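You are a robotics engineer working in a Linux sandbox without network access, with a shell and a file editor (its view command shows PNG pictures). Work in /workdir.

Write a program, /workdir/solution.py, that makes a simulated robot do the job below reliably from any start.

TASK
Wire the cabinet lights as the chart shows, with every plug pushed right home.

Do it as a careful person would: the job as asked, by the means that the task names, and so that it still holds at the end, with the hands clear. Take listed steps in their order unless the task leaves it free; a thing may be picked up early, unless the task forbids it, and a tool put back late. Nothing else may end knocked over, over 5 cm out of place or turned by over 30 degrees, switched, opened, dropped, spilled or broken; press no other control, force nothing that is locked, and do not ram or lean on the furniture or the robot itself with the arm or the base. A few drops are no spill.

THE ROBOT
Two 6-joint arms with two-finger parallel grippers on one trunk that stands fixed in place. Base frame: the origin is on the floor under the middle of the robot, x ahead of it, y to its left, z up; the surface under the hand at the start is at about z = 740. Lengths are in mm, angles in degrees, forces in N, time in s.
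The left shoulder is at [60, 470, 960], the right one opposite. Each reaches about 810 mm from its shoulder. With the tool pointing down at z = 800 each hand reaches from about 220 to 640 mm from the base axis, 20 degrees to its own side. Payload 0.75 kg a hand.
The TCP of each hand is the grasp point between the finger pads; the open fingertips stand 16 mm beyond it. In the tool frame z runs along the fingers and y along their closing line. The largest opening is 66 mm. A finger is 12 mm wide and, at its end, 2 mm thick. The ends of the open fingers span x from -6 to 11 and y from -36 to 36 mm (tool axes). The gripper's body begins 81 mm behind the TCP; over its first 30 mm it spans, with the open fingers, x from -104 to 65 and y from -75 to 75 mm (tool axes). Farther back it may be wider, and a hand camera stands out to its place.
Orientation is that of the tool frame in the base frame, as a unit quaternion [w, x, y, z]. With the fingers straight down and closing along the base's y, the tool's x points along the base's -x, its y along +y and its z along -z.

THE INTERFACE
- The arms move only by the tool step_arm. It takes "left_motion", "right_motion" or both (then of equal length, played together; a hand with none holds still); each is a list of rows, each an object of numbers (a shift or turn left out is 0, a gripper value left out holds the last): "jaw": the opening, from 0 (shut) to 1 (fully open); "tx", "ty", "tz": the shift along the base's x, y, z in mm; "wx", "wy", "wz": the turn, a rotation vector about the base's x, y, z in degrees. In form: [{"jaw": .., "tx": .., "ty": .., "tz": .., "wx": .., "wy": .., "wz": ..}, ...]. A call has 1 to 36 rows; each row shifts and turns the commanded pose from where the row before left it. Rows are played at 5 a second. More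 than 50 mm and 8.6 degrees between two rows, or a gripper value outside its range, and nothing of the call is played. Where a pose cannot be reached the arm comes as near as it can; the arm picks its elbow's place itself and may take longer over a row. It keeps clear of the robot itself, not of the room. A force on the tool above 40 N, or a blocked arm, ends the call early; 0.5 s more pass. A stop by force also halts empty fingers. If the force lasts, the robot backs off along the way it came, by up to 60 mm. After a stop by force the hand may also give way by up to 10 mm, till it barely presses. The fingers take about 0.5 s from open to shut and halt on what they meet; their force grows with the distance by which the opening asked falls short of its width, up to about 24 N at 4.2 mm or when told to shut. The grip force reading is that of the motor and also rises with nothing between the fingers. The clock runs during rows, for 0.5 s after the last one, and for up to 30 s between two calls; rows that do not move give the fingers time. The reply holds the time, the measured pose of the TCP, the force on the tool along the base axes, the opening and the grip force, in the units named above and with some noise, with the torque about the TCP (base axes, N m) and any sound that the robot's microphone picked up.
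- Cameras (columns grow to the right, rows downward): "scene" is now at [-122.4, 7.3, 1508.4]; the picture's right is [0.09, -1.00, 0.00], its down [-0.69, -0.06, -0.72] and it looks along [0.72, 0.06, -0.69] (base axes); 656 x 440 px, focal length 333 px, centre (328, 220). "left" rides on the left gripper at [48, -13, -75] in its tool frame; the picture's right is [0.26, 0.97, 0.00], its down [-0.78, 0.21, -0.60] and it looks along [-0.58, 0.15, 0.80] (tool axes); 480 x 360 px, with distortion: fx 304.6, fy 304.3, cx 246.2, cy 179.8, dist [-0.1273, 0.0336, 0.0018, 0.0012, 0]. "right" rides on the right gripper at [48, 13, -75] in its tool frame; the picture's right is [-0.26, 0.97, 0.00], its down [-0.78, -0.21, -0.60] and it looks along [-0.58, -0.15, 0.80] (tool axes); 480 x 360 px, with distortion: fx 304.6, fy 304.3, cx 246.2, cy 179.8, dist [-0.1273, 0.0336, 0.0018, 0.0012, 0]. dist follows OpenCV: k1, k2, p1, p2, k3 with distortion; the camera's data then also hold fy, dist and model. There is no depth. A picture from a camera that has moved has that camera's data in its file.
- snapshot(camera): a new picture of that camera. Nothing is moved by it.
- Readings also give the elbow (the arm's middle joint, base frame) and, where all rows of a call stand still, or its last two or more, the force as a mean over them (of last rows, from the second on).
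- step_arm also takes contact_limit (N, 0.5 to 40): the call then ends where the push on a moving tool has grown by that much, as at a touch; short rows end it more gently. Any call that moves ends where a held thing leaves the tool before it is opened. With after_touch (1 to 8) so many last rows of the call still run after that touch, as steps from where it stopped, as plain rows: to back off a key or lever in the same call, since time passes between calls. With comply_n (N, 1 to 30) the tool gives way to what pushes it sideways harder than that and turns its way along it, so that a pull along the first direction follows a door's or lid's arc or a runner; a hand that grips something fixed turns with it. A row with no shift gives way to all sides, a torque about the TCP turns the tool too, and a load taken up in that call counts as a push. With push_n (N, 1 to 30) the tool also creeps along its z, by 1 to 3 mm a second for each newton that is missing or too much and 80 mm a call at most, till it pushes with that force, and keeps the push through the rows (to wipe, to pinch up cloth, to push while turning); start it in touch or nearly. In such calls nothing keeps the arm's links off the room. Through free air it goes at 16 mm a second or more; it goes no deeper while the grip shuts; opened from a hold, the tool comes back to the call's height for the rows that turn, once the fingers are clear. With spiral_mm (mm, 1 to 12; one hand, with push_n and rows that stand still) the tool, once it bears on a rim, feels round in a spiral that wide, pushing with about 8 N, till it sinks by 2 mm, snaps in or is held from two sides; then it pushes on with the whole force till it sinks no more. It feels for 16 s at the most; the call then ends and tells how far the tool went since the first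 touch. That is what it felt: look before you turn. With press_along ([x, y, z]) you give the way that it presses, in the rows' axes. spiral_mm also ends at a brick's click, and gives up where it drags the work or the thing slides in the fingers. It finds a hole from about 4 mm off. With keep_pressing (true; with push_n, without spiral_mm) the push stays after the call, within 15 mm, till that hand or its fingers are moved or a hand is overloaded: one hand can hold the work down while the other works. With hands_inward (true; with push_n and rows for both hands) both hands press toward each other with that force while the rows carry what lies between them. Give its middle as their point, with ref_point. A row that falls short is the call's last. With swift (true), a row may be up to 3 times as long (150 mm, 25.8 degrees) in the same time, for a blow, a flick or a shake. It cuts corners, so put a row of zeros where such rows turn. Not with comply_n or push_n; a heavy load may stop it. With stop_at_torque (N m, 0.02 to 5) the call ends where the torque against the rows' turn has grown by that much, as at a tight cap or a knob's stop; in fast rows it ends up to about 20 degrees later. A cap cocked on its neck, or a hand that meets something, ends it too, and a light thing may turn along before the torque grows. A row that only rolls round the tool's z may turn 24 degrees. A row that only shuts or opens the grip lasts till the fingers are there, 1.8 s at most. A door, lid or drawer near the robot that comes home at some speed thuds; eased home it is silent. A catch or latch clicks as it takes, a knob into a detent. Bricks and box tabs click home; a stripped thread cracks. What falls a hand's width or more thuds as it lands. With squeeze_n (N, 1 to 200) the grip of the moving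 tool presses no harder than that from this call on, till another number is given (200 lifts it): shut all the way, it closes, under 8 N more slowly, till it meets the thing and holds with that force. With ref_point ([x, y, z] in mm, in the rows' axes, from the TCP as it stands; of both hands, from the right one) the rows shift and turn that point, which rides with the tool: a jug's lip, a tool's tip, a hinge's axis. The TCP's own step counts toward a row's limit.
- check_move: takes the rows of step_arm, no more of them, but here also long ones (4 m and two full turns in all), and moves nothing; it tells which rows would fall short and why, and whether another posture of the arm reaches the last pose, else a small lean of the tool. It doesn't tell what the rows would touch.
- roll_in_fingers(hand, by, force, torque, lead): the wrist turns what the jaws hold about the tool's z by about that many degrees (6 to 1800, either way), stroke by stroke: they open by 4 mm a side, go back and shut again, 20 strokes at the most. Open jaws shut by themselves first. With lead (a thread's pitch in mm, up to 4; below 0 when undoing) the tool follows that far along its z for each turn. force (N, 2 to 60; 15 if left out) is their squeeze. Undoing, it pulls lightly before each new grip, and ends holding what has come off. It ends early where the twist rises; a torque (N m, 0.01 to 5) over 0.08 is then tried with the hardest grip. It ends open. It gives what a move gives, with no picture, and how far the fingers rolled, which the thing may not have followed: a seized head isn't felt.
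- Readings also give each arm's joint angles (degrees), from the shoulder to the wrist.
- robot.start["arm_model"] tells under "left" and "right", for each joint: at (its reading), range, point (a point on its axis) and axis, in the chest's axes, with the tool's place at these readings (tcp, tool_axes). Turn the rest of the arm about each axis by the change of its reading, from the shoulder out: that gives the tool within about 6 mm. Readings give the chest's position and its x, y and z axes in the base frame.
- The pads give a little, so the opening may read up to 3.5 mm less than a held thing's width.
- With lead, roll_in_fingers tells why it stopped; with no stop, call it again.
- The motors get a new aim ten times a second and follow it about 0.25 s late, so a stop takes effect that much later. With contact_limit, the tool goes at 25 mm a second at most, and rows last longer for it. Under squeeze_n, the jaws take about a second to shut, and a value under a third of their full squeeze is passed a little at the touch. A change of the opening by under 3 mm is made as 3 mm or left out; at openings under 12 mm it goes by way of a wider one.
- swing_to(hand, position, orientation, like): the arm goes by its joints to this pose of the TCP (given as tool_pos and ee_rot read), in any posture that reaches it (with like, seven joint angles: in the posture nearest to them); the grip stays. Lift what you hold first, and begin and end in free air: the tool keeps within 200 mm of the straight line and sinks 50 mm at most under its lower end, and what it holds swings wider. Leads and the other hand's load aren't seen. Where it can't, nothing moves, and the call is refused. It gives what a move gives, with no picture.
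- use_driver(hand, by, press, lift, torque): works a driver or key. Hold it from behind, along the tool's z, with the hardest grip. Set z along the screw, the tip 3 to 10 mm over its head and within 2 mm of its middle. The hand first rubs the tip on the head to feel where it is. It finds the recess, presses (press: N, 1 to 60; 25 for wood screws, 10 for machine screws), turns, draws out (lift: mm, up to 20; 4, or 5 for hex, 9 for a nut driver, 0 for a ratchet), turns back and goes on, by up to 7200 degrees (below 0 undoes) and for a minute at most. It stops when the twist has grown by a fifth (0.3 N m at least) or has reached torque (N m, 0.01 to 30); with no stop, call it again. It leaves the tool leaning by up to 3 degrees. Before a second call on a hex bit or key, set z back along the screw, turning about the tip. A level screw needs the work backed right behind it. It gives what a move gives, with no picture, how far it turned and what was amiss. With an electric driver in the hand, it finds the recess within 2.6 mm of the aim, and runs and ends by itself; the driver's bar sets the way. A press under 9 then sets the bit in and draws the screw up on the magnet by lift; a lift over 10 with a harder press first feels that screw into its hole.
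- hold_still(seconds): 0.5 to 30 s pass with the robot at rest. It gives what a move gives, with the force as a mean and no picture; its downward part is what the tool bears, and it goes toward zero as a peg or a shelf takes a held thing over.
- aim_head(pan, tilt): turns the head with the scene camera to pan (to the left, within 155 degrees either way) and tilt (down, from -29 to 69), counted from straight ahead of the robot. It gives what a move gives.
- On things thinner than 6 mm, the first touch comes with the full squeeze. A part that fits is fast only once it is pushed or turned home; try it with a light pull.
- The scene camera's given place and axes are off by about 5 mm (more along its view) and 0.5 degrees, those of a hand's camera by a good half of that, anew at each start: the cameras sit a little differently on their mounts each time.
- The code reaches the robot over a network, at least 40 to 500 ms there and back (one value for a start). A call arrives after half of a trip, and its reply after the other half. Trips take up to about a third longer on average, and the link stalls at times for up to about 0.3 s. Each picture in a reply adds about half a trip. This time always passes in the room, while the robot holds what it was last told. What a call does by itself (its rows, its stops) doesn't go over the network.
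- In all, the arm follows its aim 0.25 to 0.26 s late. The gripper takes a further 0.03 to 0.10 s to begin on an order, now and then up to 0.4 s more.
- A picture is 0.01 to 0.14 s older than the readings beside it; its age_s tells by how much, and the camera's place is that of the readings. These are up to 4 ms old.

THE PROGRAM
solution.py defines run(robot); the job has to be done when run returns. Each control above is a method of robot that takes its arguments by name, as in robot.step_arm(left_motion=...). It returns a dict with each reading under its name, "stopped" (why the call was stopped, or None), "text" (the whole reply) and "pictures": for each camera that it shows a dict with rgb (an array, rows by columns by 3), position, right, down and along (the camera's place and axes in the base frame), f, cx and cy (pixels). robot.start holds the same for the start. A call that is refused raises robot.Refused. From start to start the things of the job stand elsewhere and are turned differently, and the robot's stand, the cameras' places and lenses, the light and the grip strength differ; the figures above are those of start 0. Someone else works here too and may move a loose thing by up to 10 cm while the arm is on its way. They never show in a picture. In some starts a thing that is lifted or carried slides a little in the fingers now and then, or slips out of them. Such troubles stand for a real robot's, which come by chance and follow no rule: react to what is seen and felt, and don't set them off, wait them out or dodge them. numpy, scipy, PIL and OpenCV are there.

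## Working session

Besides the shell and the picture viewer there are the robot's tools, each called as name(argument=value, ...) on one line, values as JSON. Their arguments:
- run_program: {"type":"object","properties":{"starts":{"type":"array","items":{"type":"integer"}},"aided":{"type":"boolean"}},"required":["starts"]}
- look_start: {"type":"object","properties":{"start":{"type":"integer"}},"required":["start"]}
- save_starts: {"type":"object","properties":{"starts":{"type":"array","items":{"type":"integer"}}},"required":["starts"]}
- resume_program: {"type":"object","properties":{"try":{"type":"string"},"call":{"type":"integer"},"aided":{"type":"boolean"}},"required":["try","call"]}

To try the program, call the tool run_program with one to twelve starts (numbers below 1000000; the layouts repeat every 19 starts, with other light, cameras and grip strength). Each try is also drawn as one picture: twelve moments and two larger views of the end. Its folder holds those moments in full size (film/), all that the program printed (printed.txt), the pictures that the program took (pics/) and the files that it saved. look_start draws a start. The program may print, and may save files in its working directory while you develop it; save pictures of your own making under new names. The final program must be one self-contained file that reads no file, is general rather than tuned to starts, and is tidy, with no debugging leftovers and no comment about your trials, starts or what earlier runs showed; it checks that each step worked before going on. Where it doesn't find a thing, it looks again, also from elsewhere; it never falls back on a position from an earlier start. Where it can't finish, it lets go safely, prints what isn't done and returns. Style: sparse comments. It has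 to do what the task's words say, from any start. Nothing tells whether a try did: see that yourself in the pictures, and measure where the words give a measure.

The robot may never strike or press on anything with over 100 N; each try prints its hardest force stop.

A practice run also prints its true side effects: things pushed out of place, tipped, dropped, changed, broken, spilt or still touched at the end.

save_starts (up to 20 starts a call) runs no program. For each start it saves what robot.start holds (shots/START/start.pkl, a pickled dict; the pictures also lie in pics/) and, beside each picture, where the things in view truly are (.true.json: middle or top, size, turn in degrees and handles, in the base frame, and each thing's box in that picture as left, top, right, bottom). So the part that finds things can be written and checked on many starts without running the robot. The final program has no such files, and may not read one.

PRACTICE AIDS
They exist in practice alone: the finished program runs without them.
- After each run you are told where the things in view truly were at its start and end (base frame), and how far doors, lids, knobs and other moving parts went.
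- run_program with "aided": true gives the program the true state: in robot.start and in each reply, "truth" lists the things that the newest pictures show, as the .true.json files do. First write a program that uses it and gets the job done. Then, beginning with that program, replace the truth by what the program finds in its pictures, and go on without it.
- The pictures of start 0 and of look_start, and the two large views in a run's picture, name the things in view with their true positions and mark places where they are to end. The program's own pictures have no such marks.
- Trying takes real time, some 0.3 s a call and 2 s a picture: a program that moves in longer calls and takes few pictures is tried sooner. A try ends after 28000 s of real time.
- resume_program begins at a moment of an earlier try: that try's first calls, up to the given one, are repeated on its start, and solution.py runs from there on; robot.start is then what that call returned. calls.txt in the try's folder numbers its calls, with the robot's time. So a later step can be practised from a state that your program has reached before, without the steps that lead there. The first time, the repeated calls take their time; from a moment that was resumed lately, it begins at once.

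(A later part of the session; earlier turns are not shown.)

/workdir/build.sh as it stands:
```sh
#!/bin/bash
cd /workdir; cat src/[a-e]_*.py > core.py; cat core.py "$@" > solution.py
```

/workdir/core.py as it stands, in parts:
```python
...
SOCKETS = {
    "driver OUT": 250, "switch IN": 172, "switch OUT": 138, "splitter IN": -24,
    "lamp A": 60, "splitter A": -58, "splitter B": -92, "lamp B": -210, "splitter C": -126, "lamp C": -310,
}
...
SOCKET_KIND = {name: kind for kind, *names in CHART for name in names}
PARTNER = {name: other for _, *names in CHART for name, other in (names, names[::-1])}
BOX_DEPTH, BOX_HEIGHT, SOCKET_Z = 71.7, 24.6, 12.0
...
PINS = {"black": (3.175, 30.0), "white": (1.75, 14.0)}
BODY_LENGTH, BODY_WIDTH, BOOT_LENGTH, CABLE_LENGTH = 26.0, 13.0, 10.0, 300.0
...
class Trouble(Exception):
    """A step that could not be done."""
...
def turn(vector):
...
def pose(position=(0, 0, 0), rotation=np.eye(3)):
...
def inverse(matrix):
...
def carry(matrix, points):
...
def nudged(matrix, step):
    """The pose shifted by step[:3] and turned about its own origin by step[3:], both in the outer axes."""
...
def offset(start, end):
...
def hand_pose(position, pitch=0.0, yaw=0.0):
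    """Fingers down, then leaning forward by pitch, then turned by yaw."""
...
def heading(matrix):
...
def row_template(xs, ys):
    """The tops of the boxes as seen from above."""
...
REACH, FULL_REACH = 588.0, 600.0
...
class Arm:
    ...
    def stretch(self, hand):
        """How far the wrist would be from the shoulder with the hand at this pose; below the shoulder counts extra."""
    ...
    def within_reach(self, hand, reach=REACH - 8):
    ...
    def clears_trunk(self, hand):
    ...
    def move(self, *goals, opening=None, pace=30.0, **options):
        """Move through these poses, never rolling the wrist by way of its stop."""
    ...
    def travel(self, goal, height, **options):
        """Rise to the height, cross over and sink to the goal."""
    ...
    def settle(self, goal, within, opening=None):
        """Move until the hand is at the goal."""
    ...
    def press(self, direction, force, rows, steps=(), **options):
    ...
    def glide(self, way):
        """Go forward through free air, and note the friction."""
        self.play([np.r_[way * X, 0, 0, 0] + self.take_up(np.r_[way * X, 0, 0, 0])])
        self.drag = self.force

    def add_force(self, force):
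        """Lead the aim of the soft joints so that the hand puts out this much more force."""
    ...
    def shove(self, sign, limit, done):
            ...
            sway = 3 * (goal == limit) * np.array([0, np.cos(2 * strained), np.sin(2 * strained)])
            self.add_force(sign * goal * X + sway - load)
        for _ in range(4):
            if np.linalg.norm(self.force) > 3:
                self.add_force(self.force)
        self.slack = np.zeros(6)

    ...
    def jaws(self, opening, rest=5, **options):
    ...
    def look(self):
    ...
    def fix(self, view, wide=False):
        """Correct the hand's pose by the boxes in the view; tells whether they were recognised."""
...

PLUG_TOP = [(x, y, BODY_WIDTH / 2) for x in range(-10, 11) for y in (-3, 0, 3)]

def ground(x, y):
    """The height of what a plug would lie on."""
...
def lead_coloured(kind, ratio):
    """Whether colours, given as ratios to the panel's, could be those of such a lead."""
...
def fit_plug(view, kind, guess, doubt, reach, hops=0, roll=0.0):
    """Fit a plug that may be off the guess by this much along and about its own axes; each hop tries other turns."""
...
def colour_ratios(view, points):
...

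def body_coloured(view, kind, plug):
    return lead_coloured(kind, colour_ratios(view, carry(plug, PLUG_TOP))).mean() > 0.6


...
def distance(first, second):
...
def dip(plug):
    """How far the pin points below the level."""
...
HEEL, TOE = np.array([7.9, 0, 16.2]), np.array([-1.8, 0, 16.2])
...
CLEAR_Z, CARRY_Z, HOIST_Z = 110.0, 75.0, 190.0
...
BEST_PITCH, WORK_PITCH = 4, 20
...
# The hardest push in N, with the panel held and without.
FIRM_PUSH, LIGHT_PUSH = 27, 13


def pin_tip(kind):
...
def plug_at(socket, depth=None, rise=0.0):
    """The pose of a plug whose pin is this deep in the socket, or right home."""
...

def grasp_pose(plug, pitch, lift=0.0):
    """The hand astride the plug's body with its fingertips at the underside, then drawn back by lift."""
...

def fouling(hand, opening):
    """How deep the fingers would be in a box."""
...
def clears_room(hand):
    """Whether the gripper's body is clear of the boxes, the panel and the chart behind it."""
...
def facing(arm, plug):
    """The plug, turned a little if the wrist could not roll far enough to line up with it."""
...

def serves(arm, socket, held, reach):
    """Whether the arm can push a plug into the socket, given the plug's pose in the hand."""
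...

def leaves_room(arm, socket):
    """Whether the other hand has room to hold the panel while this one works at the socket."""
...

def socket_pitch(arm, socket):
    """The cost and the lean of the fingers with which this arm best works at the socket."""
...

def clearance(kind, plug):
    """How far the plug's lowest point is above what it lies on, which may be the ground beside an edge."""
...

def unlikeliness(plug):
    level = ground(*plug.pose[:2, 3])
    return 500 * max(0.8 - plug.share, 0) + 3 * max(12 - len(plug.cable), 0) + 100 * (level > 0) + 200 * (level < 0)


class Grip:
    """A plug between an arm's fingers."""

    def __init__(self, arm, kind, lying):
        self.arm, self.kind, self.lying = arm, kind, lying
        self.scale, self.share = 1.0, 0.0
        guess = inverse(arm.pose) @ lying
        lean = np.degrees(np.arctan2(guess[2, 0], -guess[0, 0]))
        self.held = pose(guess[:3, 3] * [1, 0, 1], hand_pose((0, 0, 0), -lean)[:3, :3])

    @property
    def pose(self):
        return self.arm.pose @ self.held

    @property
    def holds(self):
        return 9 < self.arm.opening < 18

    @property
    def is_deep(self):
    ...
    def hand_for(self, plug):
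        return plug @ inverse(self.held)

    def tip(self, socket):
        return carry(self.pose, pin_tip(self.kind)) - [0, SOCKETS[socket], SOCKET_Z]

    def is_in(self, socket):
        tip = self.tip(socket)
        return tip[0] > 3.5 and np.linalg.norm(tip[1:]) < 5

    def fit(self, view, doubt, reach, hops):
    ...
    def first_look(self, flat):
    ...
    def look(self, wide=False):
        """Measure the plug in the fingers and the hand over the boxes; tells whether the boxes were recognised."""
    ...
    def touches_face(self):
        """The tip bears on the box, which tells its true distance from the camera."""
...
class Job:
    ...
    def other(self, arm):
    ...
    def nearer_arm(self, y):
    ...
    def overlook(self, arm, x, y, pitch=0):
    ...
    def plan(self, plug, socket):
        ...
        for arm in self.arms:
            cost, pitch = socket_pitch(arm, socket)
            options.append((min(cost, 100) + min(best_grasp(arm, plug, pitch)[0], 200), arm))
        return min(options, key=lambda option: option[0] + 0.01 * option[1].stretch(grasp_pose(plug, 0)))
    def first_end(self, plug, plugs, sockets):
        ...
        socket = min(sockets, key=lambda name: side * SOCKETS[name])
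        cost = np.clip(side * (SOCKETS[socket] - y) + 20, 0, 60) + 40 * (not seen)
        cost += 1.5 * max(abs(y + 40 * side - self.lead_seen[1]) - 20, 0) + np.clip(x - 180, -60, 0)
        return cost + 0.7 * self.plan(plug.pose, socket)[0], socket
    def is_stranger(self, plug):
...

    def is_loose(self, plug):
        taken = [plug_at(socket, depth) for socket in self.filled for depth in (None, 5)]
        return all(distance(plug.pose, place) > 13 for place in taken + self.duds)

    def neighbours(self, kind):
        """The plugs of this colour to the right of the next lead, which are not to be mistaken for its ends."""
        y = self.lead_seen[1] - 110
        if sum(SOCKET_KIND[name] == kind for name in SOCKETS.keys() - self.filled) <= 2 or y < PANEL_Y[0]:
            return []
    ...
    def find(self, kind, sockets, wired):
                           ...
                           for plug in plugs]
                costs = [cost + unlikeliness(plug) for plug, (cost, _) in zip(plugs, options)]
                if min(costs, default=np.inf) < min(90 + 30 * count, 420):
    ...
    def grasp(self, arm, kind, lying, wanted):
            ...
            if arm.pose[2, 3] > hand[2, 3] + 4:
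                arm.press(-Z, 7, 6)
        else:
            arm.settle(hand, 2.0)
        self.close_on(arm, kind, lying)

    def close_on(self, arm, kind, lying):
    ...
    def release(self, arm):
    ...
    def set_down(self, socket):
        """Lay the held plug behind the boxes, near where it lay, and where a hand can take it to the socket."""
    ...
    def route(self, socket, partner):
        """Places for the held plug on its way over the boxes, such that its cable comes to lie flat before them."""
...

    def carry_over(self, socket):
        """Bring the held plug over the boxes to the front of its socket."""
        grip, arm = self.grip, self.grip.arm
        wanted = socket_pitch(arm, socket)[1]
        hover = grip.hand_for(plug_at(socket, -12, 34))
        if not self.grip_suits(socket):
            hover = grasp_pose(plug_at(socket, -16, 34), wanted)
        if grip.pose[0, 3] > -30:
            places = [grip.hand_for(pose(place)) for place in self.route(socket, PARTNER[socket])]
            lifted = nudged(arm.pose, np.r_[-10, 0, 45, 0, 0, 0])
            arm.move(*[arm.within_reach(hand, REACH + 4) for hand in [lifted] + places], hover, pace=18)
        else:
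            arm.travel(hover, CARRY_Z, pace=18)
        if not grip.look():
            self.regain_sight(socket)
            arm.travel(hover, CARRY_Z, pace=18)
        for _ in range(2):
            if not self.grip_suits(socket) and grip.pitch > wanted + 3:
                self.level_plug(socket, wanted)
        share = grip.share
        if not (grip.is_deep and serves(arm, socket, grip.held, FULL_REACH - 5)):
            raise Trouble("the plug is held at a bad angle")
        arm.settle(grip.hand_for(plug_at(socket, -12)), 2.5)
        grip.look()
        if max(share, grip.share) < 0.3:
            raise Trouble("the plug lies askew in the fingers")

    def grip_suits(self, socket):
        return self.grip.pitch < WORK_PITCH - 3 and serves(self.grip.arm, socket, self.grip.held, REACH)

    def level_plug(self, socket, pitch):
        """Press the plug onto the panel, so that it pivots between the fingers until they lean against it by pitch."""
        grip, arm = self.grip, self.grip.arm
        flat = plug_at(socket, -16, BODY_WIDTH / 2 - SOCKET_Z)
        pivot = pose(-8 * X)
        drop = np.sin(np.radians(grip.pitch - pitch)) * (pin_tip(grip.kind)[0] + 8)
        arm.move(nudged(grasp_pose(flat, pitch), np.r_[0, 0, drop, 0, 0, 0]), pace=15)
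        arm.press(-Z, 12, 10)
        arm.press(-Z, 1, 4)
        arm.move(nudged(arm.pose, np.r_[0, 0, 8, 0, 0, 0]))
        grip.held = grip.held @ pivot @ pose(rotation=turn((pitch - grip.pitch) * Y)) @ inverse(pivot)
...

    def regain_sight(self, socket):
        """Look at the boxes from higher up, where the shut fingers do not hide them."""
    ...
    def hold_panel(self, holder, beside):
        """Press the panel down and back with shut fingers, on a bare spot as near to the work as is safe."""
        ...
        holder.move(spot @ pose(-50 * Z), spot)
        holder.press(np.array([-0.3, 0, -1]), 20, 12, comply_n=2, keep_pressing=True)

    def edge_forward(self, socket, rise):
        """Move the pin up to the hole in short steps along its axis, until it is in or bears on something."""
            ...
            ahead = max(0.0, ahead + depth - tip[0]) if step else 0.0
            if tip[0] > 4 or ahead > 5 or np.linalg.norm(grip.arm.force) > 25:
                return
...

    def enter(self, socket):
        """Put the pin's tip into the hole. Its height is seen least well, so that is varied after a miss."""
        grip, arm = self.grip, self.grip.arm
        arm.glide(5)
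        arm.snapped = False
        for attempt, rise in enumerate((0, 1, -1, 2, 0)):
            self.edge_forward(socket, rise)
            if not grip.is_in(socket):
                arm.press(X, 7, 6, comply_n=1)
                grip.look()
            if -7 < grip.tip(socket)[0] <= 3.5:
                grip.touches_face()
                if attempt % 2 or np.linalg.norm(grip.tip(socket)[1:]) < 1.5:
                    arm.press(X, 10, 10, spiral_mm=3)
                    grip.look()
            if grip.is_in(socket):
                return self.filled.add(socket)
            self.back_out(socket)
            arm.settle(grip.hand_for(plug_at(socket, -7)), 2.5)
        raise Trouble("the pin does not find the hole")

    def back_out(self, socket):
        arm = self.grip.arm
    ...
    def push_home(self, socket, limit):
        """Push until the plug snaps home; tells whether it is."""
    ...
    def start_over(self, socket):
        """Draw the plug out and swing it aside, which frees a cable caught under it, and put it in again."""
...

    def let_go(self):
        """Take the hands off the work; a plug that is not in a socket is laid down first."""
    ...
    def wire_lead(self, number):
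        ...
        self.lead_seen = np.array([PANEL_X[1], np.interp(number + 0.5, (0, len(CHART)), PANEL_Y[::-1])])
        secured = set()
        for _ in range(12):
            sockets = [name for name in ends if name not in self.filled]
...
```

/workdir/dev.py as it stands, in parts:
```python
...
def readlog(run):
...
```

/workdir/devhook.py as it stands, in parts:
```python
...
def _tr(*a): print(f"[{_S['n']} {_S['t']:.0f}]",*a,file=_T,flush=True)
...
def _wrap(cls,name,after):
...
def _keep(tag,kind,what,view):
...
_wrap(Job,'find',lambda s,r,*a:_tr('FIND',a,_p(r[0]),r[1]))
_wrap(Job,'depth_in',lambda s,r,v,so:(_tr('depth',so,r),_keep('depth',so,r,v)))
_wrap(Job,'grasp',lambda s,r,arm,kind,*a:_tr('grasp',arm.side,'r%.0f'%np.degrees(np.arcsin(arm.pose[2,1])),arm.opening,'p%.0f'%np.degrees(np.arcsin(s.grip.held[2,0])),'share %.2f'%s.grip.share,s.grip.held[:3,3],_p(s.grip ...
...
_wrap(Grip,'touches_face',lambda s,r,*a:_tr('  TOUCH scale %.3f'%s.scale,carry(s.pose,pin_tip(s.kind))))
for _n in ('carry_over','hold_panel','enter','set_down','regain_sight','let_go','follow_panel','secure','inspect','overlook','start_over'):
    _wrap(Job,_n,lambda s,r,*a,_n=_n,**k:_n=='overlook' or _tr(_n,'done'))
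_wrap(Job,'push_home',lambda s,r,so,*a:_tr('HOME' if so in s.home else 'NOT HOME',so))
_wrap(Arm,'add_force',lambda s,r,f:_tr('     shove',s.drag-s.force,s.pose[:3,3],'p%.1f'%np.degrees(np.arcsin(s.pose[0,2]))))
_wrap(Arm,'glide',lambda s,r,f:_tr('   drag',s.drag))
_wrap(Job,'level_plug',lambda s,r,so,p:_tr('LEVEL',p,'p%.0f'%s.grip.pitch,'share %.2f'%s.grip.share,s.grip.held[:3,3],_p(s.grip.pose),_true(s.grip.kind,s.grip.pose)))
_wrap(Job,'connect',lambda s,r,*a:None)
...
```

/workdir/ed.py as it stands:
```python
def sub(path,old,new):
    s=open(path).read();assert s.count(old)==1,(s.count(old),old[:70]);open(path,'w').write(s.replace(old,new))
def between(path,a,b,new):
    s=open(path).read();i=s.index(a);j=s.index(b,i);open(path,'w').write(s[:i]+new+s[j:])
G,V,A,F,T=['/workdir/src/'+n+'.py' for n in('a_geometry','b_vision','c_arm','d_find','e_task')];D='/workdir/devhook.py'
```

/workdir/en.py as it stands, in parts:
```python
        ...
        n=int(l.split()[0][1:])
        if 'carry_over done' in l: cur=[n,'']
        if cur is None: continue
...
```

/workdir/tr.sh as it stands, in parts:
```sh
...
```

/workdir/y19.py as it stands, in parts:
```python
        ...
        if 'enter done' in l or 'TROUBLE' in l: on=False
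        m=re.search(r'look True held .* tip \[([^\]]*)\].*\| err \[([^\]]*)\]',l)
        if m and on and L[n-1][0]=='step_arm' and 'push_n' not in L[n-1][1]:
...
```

```bash
cd /workdir && f(){ ./tr.sh $1 $2 $3 7 200 | grep -v settle | sed -E 's/held \[[^]]*\]//; s/ +/ /g; s/look True//; s/true //' | cut -c1-90; }; f 019_start113 637 700 | head -40; echo; f 019_start99 553 600 | head -30
```

```text
[637 905]  0.85 tip [-12.6 -91.2 11.7] h-0 d0 | err [ 0.4 -0. -0.2] d2
[637 905] carry_over done
[641 913] press right 20 [332.4, -116.8, 777.5] [2.23, -3.3, 16.74]
[641 913] hold_panel done
[642 915] drag [-7.6 8.9 1.8]
[643 915]  0.86 tip [ -8. -90.7 11.1] h-0 d0 | err [ 0. 0.4 -0.7] d2
[645 916]  0.81 tip [ -5.4 -91.7 11.6] h0 d0 | err [-0.4 0.2 -0.3] d2
[647 918]  0.83 tip [ -2.3 -92. 12.2] h0 d0 | err [-0.3 -0. 0.3] d2
[649 919]  0.72 tip [ 0.7 -91.3 12.6] h0 d-0 | err [-0.3 -0.4 -0.4] d2
[651 921]  0.76 tip [ 1.2 -92. 13. ] h0 d0 | err [ 0.2 -0.1 0.1] d2
[653 922]  0.72 tip [ 1.2 -92.4 13.2] h0 d0 | err [ 0.2 -0.5 0.3] d2
[655 924]  0.68 tip [ 0.9 -92.7 12.9] h0 d0 | err [-0.1 0.3 -0.1] d0
[656 926] press left 7 [365.9, 84.5, 781.2] [-13.21, 9.67, 6.0]
[657 926]  0.70 tip [ 3.1 -92.6 13.3] h-0 d-0 | err [-0.9 -0.4 0.2] d0
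[657 926] TOUCH scale 0.966 [ 1.3 -93. 16.2]
[663 932]  0.80 tip [ -7.5 -92. 11. ] h-0 d-0 | err [-1.5 -0.8 2.8] d0
[665 934]  0.71 tip [ -3.7 -93. 17.1] h0 d-0 | err [-1.7 -0.2 3. ] d0
[667 935]  0.79 tip [ -2.6 -92.9 17.7] h0 d-0 | err [-2.6 -1.1 3.5] d0
[669 936]  0.78 tip [ -2.5 -93.1 14.6] h-0 d0 | err [-2.5 -1. 3.6] d0
[671 938]  0.84 tip [ -2.7 -92.3 12.7] h-0 d-0 | err [-2.7 -0.3 3.6] d0
[673 940]  0.73 tip [ -2.6 -92.7 11.7] h0 d0 | err [-2.6 -0.8 3.8] d1
[675 941]  0.77 tip [ -2.7 -92.8 10.7] h0 d0 | err [-2.7 -0.9 3.7] d1
[677 942]  0.78 tip [ -2.7 -92.2 10.4] h-0 d-0 | err [-3.7 -1.1 3.4] d1
[679 944]  0.80 tip [ -2.6 -90.5 10.4] h0 d0 | err [-3.6 -0.5 3.5] d1
[681 946]  0.78 tip [ -2.7 -90.1 11.1] h0 d0 | err [-3.7 -1.1 4.1] d1
[683 947]  0.73 tip [ -2.7 -91.4 12.4] h0 d-0 | err [-3.7 -0.5 3.3] d1
[685 949]  0.79 tip [ -2.7 -91.6 13.2] h-0 d0 | err [-3.7 -0.6 3.4] d1
[686 951] press left 7 [368.9, 84.8, 782.2] [-13.38, 10.59, 0.2]
[687 951]  0.68 tip [ 3.7 -92.7 17.4] h-0 d0 | err [-3.3 -0.7 3.6] d1
[691 955]  0.77 tip [ -7.6 -92.3 13.4] h0 d0 | err [-3.6 -1.3 3.5] d1
[693 956]  0.76 tip [ -4.2 -91.7 14.9] h-0 d-1 | err [-3.2 -0.7 3.6] d0
[695 958]  0.68 tip [ -2.6 -92.7 13.3] h0 d0 | err [-3.6 -0.8 4.3] d1
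[697 959]  0.75 tip [ -2.6 -92.6 11.8] h-0 d0 | err [-3.6 -0.6 3.8] d1
[699 961]  0.82 tip [ -2.7 -92.9 10.8] h-0 d0 | err [-3.7 -0.8 3.8] d1

[553 833]  0.68 tip [ -13.2 -126.7 10.6] h-0 d0 | err [ 0.8 0.4 -0.3] d0
[553 833] carry_over done
[557 841] press left 20 [446.1, 196.9, 776.3] [3.3, 2.17, 17.7]
[557 841] hold_panel done
[558 843] drag [ -6.3 -11.5 1.8]
[559 843]  0.70 tip [ -8.6 -126.6 10. ] h-0 d0 | err [ 0.4 0.5 -0.9] d0
[561 844]  0.67 tip [ -3.3 -125.2 13. ] h0 d0 | err [ 0.7 -0.3 -1. ] d-1
[563 846]  0.64 tip [ -2.6 -124.8 12.4] h0 d-0 | err [ 1.4 -0.8 -0.7] d-1
[565 847]  0.79 tip [ -3.4 -125.4 13.6] h0 d-3 | err [-0.3 -0.5 -0.8] d-1
[567 849]  0.67 tip [ -3.4 -128.5 10.3] h-1 d0 | err [-0.4 -0.3 -0.7] d3
[569 850]  0.67 tip [ -1.6 -126. 11.3] h0 d0 | err [ 0.4 -1.1 -0.6] d3
[571 852]  0.72 tip [ -0.1 -126.6 11.6] h-0 d0 | err [-0.1 -0.6 -0.4] d3
[573 854]  0.71 tip [ -0.1 -125.3 10.4] h-0 d0 | err [-0.1 -0.3 -0.4] d3
[575 855]  0.78 tip [ -0. -125.1 10.4] h0 d0 | err [-0. -1.2 -0.5] d3
[576 857] press right 7 [314.6, -6.9, 782.9] [-12.07, -7.88, 0.88]
[577 857]  0.77 tip [ 0.6 -124.7 12.9] h0 d0 | err [-0.4 -0.9 0.2] d3
[577 857] TOUCH scale 0.998 [ 0.5 -124.7 13.1]
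[584 864]  0.74 tip [ -7.3 -127.1 11.2] h-0 d0 | err [-0.3 -0.9 0.2] d1
[586 866]  0.67 tip [ -3.9 -127.4 13.3] h-1 d-0 | err [-0.9 -0.2 0.3] d1
[588 867]  0.62 tip [ -1.4 -124.2 18.2] h-0 d-0 | err [-0.4 -0.2 0. ] d1
[590 869]  0.60 tip [ -1.7 -124.6 16.5] h-0 d-0 | err [-0.7 -0.6 0.3] d1
[592 870]  0.70 tip [ -2.4 -125.4 13.9] h0 d-0 | err [-0.4 -0.4 0.8] d1
[594 872]  0.70 tip [ -1.6 -125.8 13.8] h0 d-0 | err [-0.6 -0.8 0.7] d1
[596 874]  0.72 tip [ -0.7 -127.4 11.4] h0 d0 | err [-0.7 -0.4 0.4] d1
[598 875]  0.64 tip [ -2.6 -126.1 10.3] h0 d0 | err [-0.6 -0.3 0.3] d1
[600 876]  0.63 tip [ -2.3 -126.5 10.3] h0 d-0 | err [-1.3 -0.6 0.2] d1
```

```bash
cd /workdir && python - <<'E'
import re,glob,numpy as np
np.set_printoptions(precision=1,suppress=True,linewidth=200)
E=[];N=[]
for f in sorted(glob.glob('runs/01[79]_*/trace.txt')):
    L=open(f).read().split('\n');cur=None
    for l in L:
        if 'hold_panel done' in l: cur=[];n=l.split()[0]
        if cur is not None:
            m=re.search(r'look True (\S+) .* tip \[(.*?)\].*err \[(.*?)\]',l)
            if m and -6<float(m[2].split()[0])<0.5: cur.append([float(m[1])]+list(map(float,m[3].split())))
            if 'TOUCH' in l or 'enter done' in l or 'HOME' in l:
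                if cur: E.append(np.median(cur,0));N.append(f[5:-10]+n)
                cur=None
E=np.array(E);print(len(E),E.mean(0),E.std(0))
for e,n in zip(E,N):
    if abs(e[3])>1.6 or abs(e[2])>1.6: print(n,e)
E
```

```text
117 [ 0.7  0.4 -0.2 -0.3] [0.1 2.6 1.1 0.9]
019_start101[357 [ 0.5  2.9  0.1 -4.9]
019_start101[669 [ 0.8  1.2 -0.2 -2.5]
019_start104[291 [ 0.8  1.2  1.  -1.7]
019_start104[561 [ 0.8  1.8  0.1 -2. ]
019_start106[415 [ 0.7  2.2  0.  -2. ]
019_start108[376 [ 0.8  2.2 -0.5 -2. ]
019_start109[780 [ 0.6 12.7 -5.5  0.3]
019_start109[879 [ 0.7  7.1 -5.2 -2. ]
019_start109[941 [ 0.8  6.5 -5.5 -0.2]
019_start109[999 [ 0.7 18.6 -5.8 -0.6]
019_start112[245 [ 0.7  1.5  0.  -1.7]
019_start112[563 [ 0.8 -5.3  2.2 -1.1]
019_start112[649 [ 0.8 -7.5  2.4 -0.5]
019_start96[733 [ 0.7  2.8  0.  -2.8]
```

```bash
cd /workdir && cat > d1.py <<'E'
import pickle,numpy as np,sys
from vw import *
def depth_in(view, socket, doubt, thr=0.45):
    kind = SOCKET_KIND[socket]
    fits = [fit_plug(view, kind, plug_at(socket, PINS[kind][1] - short), doubt, 3) for short in range(0, int(PINS[kind][1]) - 3, 5)]
    plug, share = max(fits, key=lambda fit: fit[1])
    return carry(plug, pin_tip(kind))[0],share
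def col(view,socket):
    kind = SOCKET_KIND[socket]
    depths = np.arange(PINS[kind][1], 2, -1.0)
    shares = np.array([lead_coloured(kind, colour_ratios(view, carry(plug_at(socket, d), PLUG_TOP))).mean() for d in depths])
    return depths[np.argmax(shares > max(shares) - 0.05)],shares.max()
R=[]
for st in (95,96,97,98,99,101,104,106,108,109,113):
    run=f'019_start{st}';L=readlog(run);V=views(run);orgs={}
    for n,(a,k,o) in enumerate(L):
        for t in o.get('truth') or []:
            if t['name']=='light panel': org=np.array([t['centre'][0]-63,t['centre'][1]+10,758.])
        orgs[n]=org
    for n,tag,so,what,v in V:
        if tag=='depth' and not(st==109 and n>700):
            kind=SOCKET_KIND[so];T=[t['centre']-orgs[n] for t in L[n][2].get('truth') or [] if t['name']==kind+' plug']
            T=[q for q in T if abs(q[1]-SOCKETS[so])<5 and -45<q[0]<5]
            tr=T[0][0]+PINS[kind][1]+(3 if kind=='black' else 11) if T else np.nan
            v=v();a=depth_in(v,so,(3,.7,.7,0,1,1));b=depth_in(v,so,(3,.7,.7,10,2,1));c=col(v,so)
            R.append([tr,*a,*b,*c])
            if not abs(a[0]-tr)<1.6 or not abs(b[0]-tr)<1.6 or min(a[1],b[1])<.5 or abs(c[0]-tr)>4 or c[1]<.65: print(st,n,so,np.array(R[-1]))
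R=np.array(R);print(len(R),np.nanmean(R[:,[1,3,5]]-R[:,:1],0),np.nanstd(R[:,[1,3,5]]-R[:,:1],0),R[:,[2,4,6]].mean(0))
E
python d1.py
```

```text
Traceback (most recent call last):
  File "/workdir/d1.py", line 19, in <module>
    orgs[n]=org
            ^^^
NameError: name 'org' is not defined. Did you mean: 'orgs'?
```

```bash
cd /workdir && sed -i 's/^R=\[\]/R=[];org=None/' d1.py && python d1.py
```

```text
95 645 splitter IN [30.   30.28  0.48 30.25  0.52 30.    1.  ]
95 647 switch OUT [30.   30.02  0.16  5.73  0.37 30.    1.  ]
95 651 switch OUT [30.   29.88  0.45 30.07  0.42 30.    1.  ]
95 651 switch IN [29.   -0.58  0.15 -0.97  0.15 30.    0.32]
95 655 switch IN [29.   22.33  0.33 22.81  0.35 30.    1.  ]
95 657 switch IN [29.   28.56  0.27 19.01  0.44 30.    1.  ]
95 657 driver OUT [30.    3.34  0.02  3.38  0.01 30.    0.  ]
96 866 splitter IN [30.   30.29  0.28 29.85  0.5  30.    1.  ]
96 870 lamp A [14.   18.9   0.03 18.54  0.04 14.    0.48]
96 872 switch OUT [30.    3.87  0.41  5.33  0.33 30.    1.  ]
96 877 switch OUT [30.   30.45  0.37 30.17  0.47 30.    1.  ]
96 879 switch OUT [30.   29.99  0.31 30.24  0.43 30.    1.  ]
96 879 switch IN [30.    9.99  0.    9.99  0.   30.    0.  ]
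96 884 switch IN [30.   14.02  0.22 19.52  0.29 30.    1.  ]
96 886 switch IN [30.   29.33  0.38 28.19  0.39 30.    1.  ]
96 886 driver OUT [30.    6.51  0.01  6.52  0.01 30.    0.  ]
97 980 switch OUT [30.    5.85  0.46  5.68  0.41 30.    1.  ]
97 985 switch OUT [30.   29.81  0.37 30.31  0.38 30.    1.  ]
97 987 switch OUT [30.   29.94  0.44 30.07  0.44 30.    1.  ]
97 987 switch IN [28.   30.9   0.02 35.88  0.02 30.    0.  ]
97 992 switch IN [28.    4.34  0.42  4.32  0.45 30.    1.  ]
97 994 switch IN [28.    4.39  0.34 21.85  0.4  30.    1.  ]
97 994 driver OUT [29.    5.32  0.    5.31  0.   30.    0.  ]
98 682 lamp C [12.   13.67  1.   13.65  1.   14.    1.  ]
98 684 splitter IN [29.    7.03  0.39  6.67  0.41 29.    1.  ]
98 689 splitter IN [29.    6.93  0.36  6.51  0.29 29.    1.  ]
98 691 splitter IN [29.   30.15  0.43 30.33  0.53 30.    1.  ]
98 691 lamp A [13.   14.5   0.01 14.85  0.01 14.    0.06]
98 694 switch OUT [30.   30.24  0.19 29.71  0.31 30.    1.  ]
98 699 switch OUT [30.   30.38  0.36 30.36  0.39 30.    1.  ]
98 701 switch OUT [30.   30.12  0.29 30.    0.33 30.    1.  ]
98 701 switch IN [30.   18.1   0.04  2.06  0.22 30.    0.59]
98 710 switch IN [30.   20.64  0.26 23.42  0.4  30.    1.  ]
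98 710 driver OUT [30.    3.55  0.01  3.17  0.01 30.    0.  ]
99 687 splitter IN [30.   30.18  0.33 30.25  0.46 22.    1.  ]
99 692 splitter IN [30.   30.18  0.57 30.29  0.6  23.    1.  ]
99 692 lamp A [14.    5.22  0.06  4.97  0.08 14.    0.57]
99 694 switch OUT [30.   30.    0.28 30.21  0.43 30.    1.  ]
99 699 switch OUT [30.   30.31  0.42 30.01  0.45 30.    1.  ]
99 701 switch OUT [30.   29.76  0.42 29.84  0.47 30.    1.  ]
99 701 switch IN [30.   11.94  0.3  17.46  0.56 30.    0.  ]
99 706 switch IN [30.    4.86  0.27 19.48  0.4  30.    1.  ]
99 708 switch IN [30.   29.    0.37 28.02  0.34 30.    1.  ]
99 708 driver OUT [31.   20.31  0.01 10.37  0.01 30.    0.  ]
101 789 lamp C [15.   12.92  1.   12.92  1.   14.    1.  ]
101 794 switch OUT [28.   28.72  0.35 28.77  0.45 30.    1.  ]
101 798 switch OUT [28.   28.79  0.34 29.03  0.44 30.    1.  ]
101 800 switch OUT [28.   28.67  0.47 28.85  0.49 30.    1.  ]
101 800 switch IN [29.    1.68  0.15  1.19  0.42 30.    0.  ]
101 807 switch IN [29.   29.92  0.36 20.4   0.41 30.    1.  ]
101 807 driver OUT [28.    4.49  0.    4.57  0.   30.    0.  ]
104 690 switch OUT [29.   29.7   0.33 29.54  0.41 30.    1.  ]
104 695 switch OUT [29.   29.73  0.45 29.78  0.48 30.    1.  ]
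104 697 switch OUT [29.   29.58  0.43 29.6   0.46 30.    1.  ]
104 697 switch IN [28.   31.02  0.08 26.47  0.08 30.    0.  ]
104 702 switch IN [28.    4.28  0.37  4.46  0.47 30.    1.  ]
104 704 switch IN [28.   28.54  0.46 28.56  0.49 30.    1.  ]
104 704 driver OUT [29.   15.32  0.01 15.62  0.01 30.    0.  ]
106 657 splitter IN [29.   29.64  0.48 29.18  0.51 30.    1.  ]
106 659 switch OUT [29.   28.69  0.23 28.5   0.25 30.    1.  ]
106 663 switch OUT [29.   28.83  0.3  28.94  0.29 30.    1.  ]
106 665 switch OUT [29.   28.56  0.46 28.75  0.47 30.    1.  ]
106 665 switch IN [29.   30.92  0.05 31.94  0.04 30.    0.  ]
106 672 switch IN [29.   28.34  0.2  28.12  0.34 30.    1.  ]
106 672 driver OUT [30.   10.32  0.01 10.32  0.01 30.    0.  ]
108 688 splitter IN [30.   30.31  0.45 30.09  0.54 30.    1.  ]
108 692 splitter IN [30.   30.09  0.47 30.05  0.5  30.    1.  ]
108 692 lamp A [14.    4.05  0.    4.05  0.   14.    0.  ]
108 694 switch OUT [29.   28.6   0.32 28.94  0.35 30.    1.  ]
108 699 switch OUT [29.   29.02  0.39 28.84  0.48 30.    1.  ]
108 701 switch OUT [29.   28.83  0.43 28.83  0.5  30.    1.  ]
108 701 switch IN [31.   10.39  0.02 10.23  0.02 30.    0.  ]
108 706 switch IN [31.    5.35  0.34 26.07  0.48 30.    1.  ]
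108 708 switch IN [31.   16.27  0.28 26.26  0.42 30.    1.  ]
108 708 driver OUT [31.   29.92  0.   29.93  0.   30.    0.  ]
109 117 switch IN [11.   10.93  0.28 11.37  0.36 14.    1.  ]
109 119 switch IN [11.   11.23  0.35 11.41  0.4  13.    1.  ]
113 72 switch IN [29.    5.23  0.28  8.58  0.3  30.    1.  ]
113 74 switch IN [29.   29.86  0.42 30.2   0.46 30.    1.  ]
113 1126 splitter IN [29.   29.54  0.49 29.68  0.48 30.    1.  ]
113 1128 switch OUT [29.   29.15  0.2  28.81  0.38 30.    1.  ]
113 1133 switch OUT [29.   28.93  0.48 28.89  0.52 30.    1.  ]
113 1133 switch IN [30.   14.92  0.04 14.95  0.06 30.    0.11]
113 1138 switch IN [30.    5.7   0.31  5.39  0.3  30.    1.  ]
113 1140 driver OUT [29.   12.94  0.01 13.2   0.01 30.    0.  ]
152 [-4.13 -4.06  0.51] [8.81 8.63 1.31] [0.56 0.6  0.86]
```

```bash
cd /workdir && python - <<'E'
from ed import *
# ---- arm
sub(A,'''        self.drag = self.force
''','''        self.drag = np.clip(self.force, (-9, -13, -4), (0, 13, 4))
''')
sub(A,'''            self.add_force(sign * goal * X + sway - load)
''','''            self.add_force(sign * goal * X + sway - load)
            if self.reply["stopped"]:
                break
''')
# ---- find
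sub(F,'PLUG_TOP = [(x, y, BODY_WIDTH / 2) for x in range(-10, 11) for y in (-3, 0, 3)]','PLUG_TOP = np.array([(x, y, BODY_WIDTH / 2) for x in range(-10, 11) for y in (-3, 0, 3)])')
sub(F,'''def body_coloured(view, kind, plug):
    return lead_coloured(kind, colour_ratios(view, carry(plug, PLUG_TOP))).mean() > 0.6
''','''def coloured_share(view, kind, plug):
    return lead_coloured(kind, colour_ratios(view, carry(plug, PLUG_TOP))).mean()
''')
# ---- task
sub(T,'''FIRM_PUSH, LIGHT_PUSH = 27, 13
''','''FIRM_PUSH, LIGHT_PUSH = 27, 13
Lean = namedtuple("Lean", "cost pitch roll")
''')
between(T,'def grasp_pose(','def fouling(','''def grasp_pose(plug, pitch, roll=0.0, lift=0.0):
    """The hand astride the plug's body with its fingertips at the underside, rolled about the pin, then drawn back by lift."""
    hand = hand_pose((0, 0, 0), pitch - dip(plug), heading(plug))
    underside = plug[:3, 3] + turn(heading(plug) * Z) @ turn(dip(plug) * Y) @ (-8, 0, -BODY_WIDTH / 2)
    hand[:3, 3] = underside - hand[:3, :3] @ (HEEL + lift * Z)
    return plug @ pose(rotation=turn(roll * X)) @ inverse(plug) @ hand


def rolls(arm, plug):
    """Leaning sideways toward the shoulder adds to the reach; the plug then rolls into line with the pads."""
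    return -np.sign(carry(inverse(plug), arm.shoulder)[1]) * np.array([0, 6, 12, 18])


''')
between(T,'def serves(','def leaves_room(','''def serves(arm, socket, astride, reach):
    """Whether the arm can push a plug into the socket, given the hand's pose on the plug."""
    return arm.clears_trunk(plug_at(socket, -12) @ astride) and arm.stretch(plug_at(socket) @ astride) < reach


''')
between(T,'def socket_pitch(','def clearance(','''def socket_lean(arm, socket):
    """How this arm best leans its fingers, forward and sideways, to work at the socket."""
    options = [Lean(np.inf, BEST_PITCH, 0)]
    for roll in rolls(arm, plug_at(socket)):
        for pitch in range(-6, WORK_PITCH - 7, 2):
            if all(serves(arm, socket, grasp_pose(pose(), pitch + slip, roll), REACH - 8) for slip in (-3, 4)):
                strain = 0.15 * max(arm.stretch(grasp_pose(plug_at(socket), pitch, roll)) - 520, 0)
                options.append(Lean(abs(pitch - BEST_PITCH) + abs(roll) + strain + 60 * (not leaves_room(arm, socket)), pitch, roll))
    return min(options)


def best_grasp(arm, plug, wanted, reach=REACH):
    """The cost and the pose of this arm's best grasp on the plug, leaning as nearly by the wanted pitch as may be."""
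    plug = facing(arm, plug)
    options = [(np.inf, grasp_pose(plug, dip(plug) + 20))]
    for roll in rolls(arm, plug):
        for pitch in range(-12, 76, 2):
            hand = grasp_pose(plug, pitch, roll)
            if -30 < pitch - dip(plug) < 43 and arm.stretch(hand) < reach and clears_room(hand) and arm.clears_trunk(hand):
                options.append((0.5 * abs(pitch - wanted) + 1.2 * abs(roll) + 2 * fouling(hand, 22), hand))
    return min(options, key=lambda option: option[0])


''')
between(T,'def unlikeliness(','class Grip','''def unlikeliness(plug):
    """The doubt about a find; the labels on the boxes look much like white plugs."""
    x, y, _ = plug.pose[:3, 3]
    labelled = plug.kind == "white" and row_template([x], [y]).min() >= 200
    doubt = 500 * max(0.8 - plug.share, 0) + 3 * max(12 - len(plug.cable), 0) + 3 * max(abs(dip(plug.pose)) - 20, 0)
    return doubt + 100 * (ground(x, y) > 0) + 200 * (ground(x, y) < 0) + 200 * labelled


def depth_in(view, socket, latched):
    """How deep the view shows a plug to be in this socket, or None if it shows none."""
    kind = SOCKET_KIND[socket]
    depths = np.arange(PINS[kind][1], 3, -1.0)
    plug, share = max((fit_plug(view, kind, plug_at(socket, depth), (3, 0.7, 0.7, 10, 2, 1), 3) for depth in depths[::5]),
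                      key=lambda fit: fit[1])
    if share > 0.65:
        return carry(plug, pin_tip(kind))[0]
    # Shadows and cables spoil the outline sooner than the colour, which puts a plug some 3 mm too deep.
    shares = np.array([coloured_share(view, kind, plug_at(socket, depth)) for depth in depths])
    if latched and shares[0] > 0.6:
        return depths[0]
    return depths[np.argmax(shares > shares.max() - 0.05)] - 3 if shares.max() > 0.7 else None


''')
sub(T,'self.scale, self.share = 1.0, 0.0','self.scale, self.share, self.roll = 1.0, 0.0, 0.0')
sub(T,'''        return plug @ inverse(self.held)

''','''        return plug @ pose(rotation=turn(self.roll * X)) @ inverse(self.held)

    def aim_at(self, socket):
        """Roll about the pin as little as the reach to the socket needs; tells whether the arm can then serve it."""
        for roll in rolls(self.arm, plug_at(socket)):
            self.roll = roll
            if self.arm.stretch(self.hand_for(plug_at(socket))) < REACH - 8:
                break
        return serves(self.arm, socket, self.hand_for(pose()), FULL_REACH - 5)

    def suits(self, socket):
        return self.aim_at(socket) and -10 < self.pitch < WORK_PITCH - 3

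''')
sub(T,'''    def is_in(self, socket):
        tip = self.tip(socket)
        return tip[0] > 3.5 and np.linalg.norm(tip[1:]) < 5
''','''    def is_in(self, socket, depth=4.0):
        tip = self.tip(socket)
        return depth < tip[0] < PINS[self.kind][1] + 8 and np.linalg.norm(tip[1:]) < 5.5
''')
sub(T,'''            cost, pitch = socket_pitch(arm, socket)
            options.append(''','''            cost, pitch, _ = socket_lean(arm, socket)
            options.append(''')
sub(T,"+ 40 * (not seen)\n","+ 40 * (not seen) + 200 * self.is_stranger(plug)\n")
between(T,'    def is_loose(','    def neighbours(','''    def is_loose(self, plug):
        reach = 20 if plug.pose[0, 0] > 0.94 else 13
        return all(distance(plug.pose, plug_at(socket, depth)) > reach for socket in self.filled for depth in (None, 5))

    def doubt(self, plug):
        return unlikeliness(plug) + 120 * sum(distance(plug.pose, dud) < 15 for dud in self.duds)

''')
sub(T,'costs = [cost + unlikeliness(plug) for','costs = [cost + self.doubt(plug) for')
sub(T,'''                arm.press(-Z, 7, 6)
        else:
            arm.settle(hand, 2.0)
''','''                arm.press(-Z, 7, 6)
            hand[2, 3] = arm.pose[2, 3]
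        if np.linalg.norm(offset(arm.pose, hand)[:3]) > 2.5:
            arm.settle(hand, 2.5)
''')
between(T,'    def carry_over(','    def regain_sight(','''    def carry_over(self, socket):
        """Bring the held plug over the boxes, to hover before its socket."""
        grip, arm = self.grip, self.grip.arm
        if grip.suits(socket):
            hover = grip.hand_for(plug_at(socket, -12, 34))
        else:
            hover = grasp_pose(plug_at(socket, -16, 34), *socket_lean(arm, socket)[1:])
        if grip.pose[0, 3] > -30:
            places = [grip.hand_for(pose(place)) for place in self.route(socket, PARTNER[socket])]
            lifted = nudged(arm.pose, np.r_[-10, 0, 45, 0, 0, 0])
            arm.move(*[arm.within_reach(hand, REACH + 4) for hand in [lifted] + places], hover, pace=18)
        else:
            arm.travel(hover, CARRY_Z, pace=18)
        if not grip.look():
            self.regain_sight(socket)
            arm.travel(hover, CARRY_Z, pace=18)

    def line_up(self, socket):
        """Bring the held plug level before its socket."""
        grip, share = self.grip, self.grip.share
        for attempt in range(4):
            if not grip.suits(socket) and attempt < 2:
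                self.level_plug(socket)
            if grip.is_deep and grip.aim_at(socket):
                grip.arm.settle(grip.hand_for(plug_at(socket, -12)), 2.5)
                grip.look()
                if abs(dip(grip.pose)) < 5 and max(share, grip.share) > 0.3:
                    return
        raise Trouble("the plug lies askew in the fingers")

    def level_plug(self, socket):
        """Press the plug onto the panel with a light grip, so that it pivots between the fingers until it lies flat."""
        grip, arm = self.grip, self.grip.arm
        _, pitch, roll = socket_lean(arm, socket)
        drop = abs(np.sin(np.radians(grip.pitch - pitch))) * (pin_tip(grip.kind)[0] + 5)
        arm.move(grasp_pose(plug_at(socket, -16, BODY_WIDTH / 2 - SOCKET_Z + drop + 4), pitch, roll), pace=15)
        arm.press(-Z, 3, 6)
        arm.press(-Z, 8, 16, squeeze_n=5)
        arm.jaws(0, 4, squeeze_n=200)
        arm.press(-Z, 1, 4)
        pivoted = [grip.held @ pose(-5 * X, turn(-angle * Y)) @ pose(5 * X) for angle in np.linspace(0, dip(grip.pose), 20)]
        grip.held = min(pivoted, key=lambda held: abs(clearance(grip.kind, arm.pose @ held)))
        arm.move(nudged(arm.pose, np.r_[0, 0, 8, 0, 0, 0]))
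        grip.first_look(True)
        grip.look()

''')
sub(T,'''        holder.press(np.array([-0.3, 0, -1]), 20, 12, comply_n=2, keep_pressing=True)
''','''        holder.press(-Z, 5, 6)
        for _ in range(2):
            if not holder.press(np.array([-0.3, 0, -1]), 20, 8, comply_n=2, keep_pressing=True)["stopped"]:
                return
        raise Trouble("the panel cannot be held")
''')
sub(T,'''            if tip[0] > 4 or ahead > 5 or''','''            if tip[0] > 4 or ahead > 4 or''')
between(T,'    def enter(','    def back_out(','''    def enter(self, socket):
        """Put the pin's tip into the hole. Its height is seen least well, so that is varied after a miss."""
        grip, arm = self.grip, self.grip.arm
        arm.glide(5)
        arm.snapped = False
        for rise in (0, 0, 2, -2, 0):
            self.edge_forward(socket, rise)
            for force, rows, options in ((7, 6, {"comply_n": 1}), (10, 10, {"spiral_mm": 3.5})):
                if -7 < grip.tip(socket)[0] and not grip.is_in(socket, 6):
                    arm.press(X, force, rows, **options)
                    grip.look()
            if grip.is_in(socket):
                return self.filled.add(socket)
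            if -7 < grip.tip(socket)[0] < 5:
                grip.touches_face()
            self.back_out(socket)
            arm.settle(grip.hand_for(plug_at(socket, -7)), 2.5)
        raise Trouble("the pin does not find the hole")

''')
sub(T,'''        grip.look()
        if grip.tip(socket)[0] > length - (4.0 if arm.snapped else 0.5):
            self.home.add(socket)
''','''        grip.look()
        if arm.snapped and grip.tip(socket)[0] > length - 5:
            self.home.add(socket)
''')
between(T,'        cost, pitch = socket_pitch(arm, socket)\n        self.grasp','    def let_go(','''        cost, pitch, _ = socket_lean(arm, socket)
        self.grasp(arm, kind, lying, pitch)
        for name in SOCKETS:
            if self.grip.is_in(name) and SOCKET_KIND[name] == kind:
                self.filled.add(name)
                return self.release(arm)
        if cost == np.inf or not self.grip.is_deep or self.grip.pitch > 48:
            return self.set_down(socket)
        self.carry_over(socket)
        self.line_up(socket)
        if leaves_room(arm, socket):
            self.hold_panel(self.other(arm), SOCKETS[socket])
        self.enter(socket)
        self.duds, self.laid = [], []
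        self.lead_seen = np.array([2 * BOX_DEPTH, (SOCKETS[socket] + lying[1, 3]) / 2])
        self.push_home(socket, FIRM_PUSH if leaves_room(arm, socket) else LIGHT_PUSH)
        self.release(arm)

    def shows_home(self, socket, depth):
        return socket in self.home and (depth or 0) > PINS[SOCKET_KIND[socket]][1] - 2.5

    def secure(self, socket):
        """Look at a plug from close by; unless it has snapped home and still is, grip it afresh and push again."""
        kind, arm = SOCKET_KIND[socket], min(self.arms, key=lambda arm: socket_lean(arm, socket))
        _, pitch, roll = socket_lean(arm, socket)
        self.overlook(arm, -30, SOCKETS[socket])
        for lift in (50, 25):
            arm.settle(grasp_pose(plug_at(socket), pitch, roll, lift), 3.0, 36)
            view = arm.look()
            arm.fix(view)
            depth = depth_in(view, socket, socket in self.home)
            if depth is not None:
                break
        if self.shows_home(socket, depth):
            return
        self.home.discard(socket)
        self.filled.remove(socket)
        self.lead_seen = plug_at(socket, -10)[:2, 3]
        if depth is None:
            return
        for lift in (20, 0):
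            arm.settle(grasp_pose(plug_at(socket, depth - 4), pitch, roll, lift), 1.5, 24)
        arm.glide(4)
        self.socket, arm.snapped = socket, False
        self.close_on(arm, kind, plug_at(socket, depth))
        self.filled.add(socket)
        self.grip.roll = roll
        self.hold_panel(self.other(arm), SOCKETS[socket])
        if not self.push_home(socket, FIRM_PUSH):
            self.start_over(socket)
            self.push_home(socket, FIRM_PUSH)
        self.release(arm)

    def inspect(self):
        """Look along the row, and see to each plug that does not plainly show as right home."""
        pending = sorted(self.filled, key=SOCKETS.get)
        while pending:
            group = [socket for socket in pending if SOCKETS[socket] < SOCKETS[pending[0]] + 130]
            pending, y = pending[len(group):], (SOCKETS[group[0]] + SOCKETS[group[-1]]) / 2
            view = self.overlook(self.nearer_arm(y), -45, y)
            for socket in group:
                if not self.shows_home(socket, depth_in(view, socket, True)):
                    self.attempt(self.secure, socket)

''')
sub(T,'''        secured = set()
''','''        self.strangers, secured = [], set()
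''')
# ---- devhook
sub(D,"_wrap(Job,'depth_in',lambda s,r,v,so:(_tr('depth',so,r),_keep('depth',so,r,v)))","""_di=depth_in
def depth_in(v,so,l):
    r=_di(v,so,l);_tr('depth',so,r);_keep('depth',so,r,v);return r""")
sub(D,"_wrap(Job,'level_plug',lambda s,r,so,p:_tr('LEVEL',p,","_wrap(Job,'level_plug',lambda s,r,so:_tr('LEVEL','-',")
sub(D,"('carry_over','hold_panel'","('carry_over','line_up','hold_panel'")
sub(D,"lambda s,r,so,*a:_tr('HOME' if so in s.home else 'NOT HOME',so)","lambda s,r,so,*a:_tr('HOME' if so in s.home else 'NOT HOME',so,'roll',s.grip.roll)")
E
sed -i "s/'carry_over done'/'line_up done'/" en.py; sed -i "s/if re.search(r'\\\\\] HOME',l): print(' HOME',end='')/if re.search(r'\\\\] HOME',l): print(' HOME'+(l.split()[-1] if 'roll' in l and float(l.split()[-1]) else ''),end='')/" ev.py; grep -n HOME ev.py; grep -n "socket_pitch\|grip_suits\|body_coloured" src/*.py smoke.py; ./build.sh; python -m pyflakes core.py 2>/dev/null; cat smoke.py | head -40
```

```text
19:        if re.search(r'\] HOME',l): print(' HOME'+(l.split()[-1] if 'roll' in l and float(l.split()[-1]) else ''),end='')
20:        if 'NOT HOME' in l: print(f' {n}:nothome',end='')
# loose replay of an old log: only there to shake out Python errors and to tabulate the planner
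import sys,time,numpy as np
from dev import readlog
import core
from core import *
class Loose:
    class Refused(Exception): pass
    def __init__(s,run): s.L=readlog(run);s.start=s.L[0][2];s.i=0;s.last=s.start
    def step_arm(s,**k):
        rows=k.get('left_motion') or k['right_motion'];assert 1<=len(rows)<=36
        for r in rows: assert np.linalg.norm([r.get(a,0) for a in('tx','ty','tz')])<=50 and np.linalg.norm([r.get(a,0) for a in('wx','wy','wz')])<=8.6,r
        if s.L[s.i+1][0]=='step_arm': s.i+=1;s.last=s.L[s.i][2]
        return s.last
    def snapshot(s,camera):
        while True:
            s.i+=1
            if s.i>=len(s.L)-2: raise SystemExit('log used up')
            if s.L[s.i][0]=='snapshot' and camera in s.L[s.i][2]['pictures']: return s.L[s.i][2]
    def aim_head(s,**k): return s.last
if sys.argv[1]=='plan':
    R=Loose('009_start17');job=Job(R)
    for org in ((290,-30),(290,70),(340,120),(380,-17),(390,20),(390,70),(385,141),(390,170)):
        for a in job.arms: a.rebase(pose((-org[0],-org[1],-758)))
        out=[];t=time.time()
        for y,so in ((240,'switch IN'),(175,'switch OUT'),(95,'splitter IN'),(30,'lamp A'),(-50,'splitter A'),(-115,'splitter B'),(-195,'lamp B'),(-260,'splitter C'),(-340,'lamp C')):
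            c,a=job.plan(pose((212,y,6.5)),so);c2,a2=job.plan(pose((165,y,6.5)),so);out.append(f'{y}:{a.side[0]}{c:.0f}/{a2.side[0]}{c2:.0f}')
        print(org,*out,'%.3fs'%((time.time()-t)/18))
else:
    for n in ('find','grasp','carry_over','hold_panel','enter','push_home','secure','set_down','let_go'):
        def w(f,n=n):
            def g(s,*a):
                t=time.time();r=f(s,*a);print(n,s.robot.i,'%.1fs'%(time.time()-t),end='; ',flush=True);return r
            return g
        setattr(Job,n,w(getattr(Job,n)))
    Job.neighbours=lambda s,k:[]
    run(Loose(sys.argv[1]))
```

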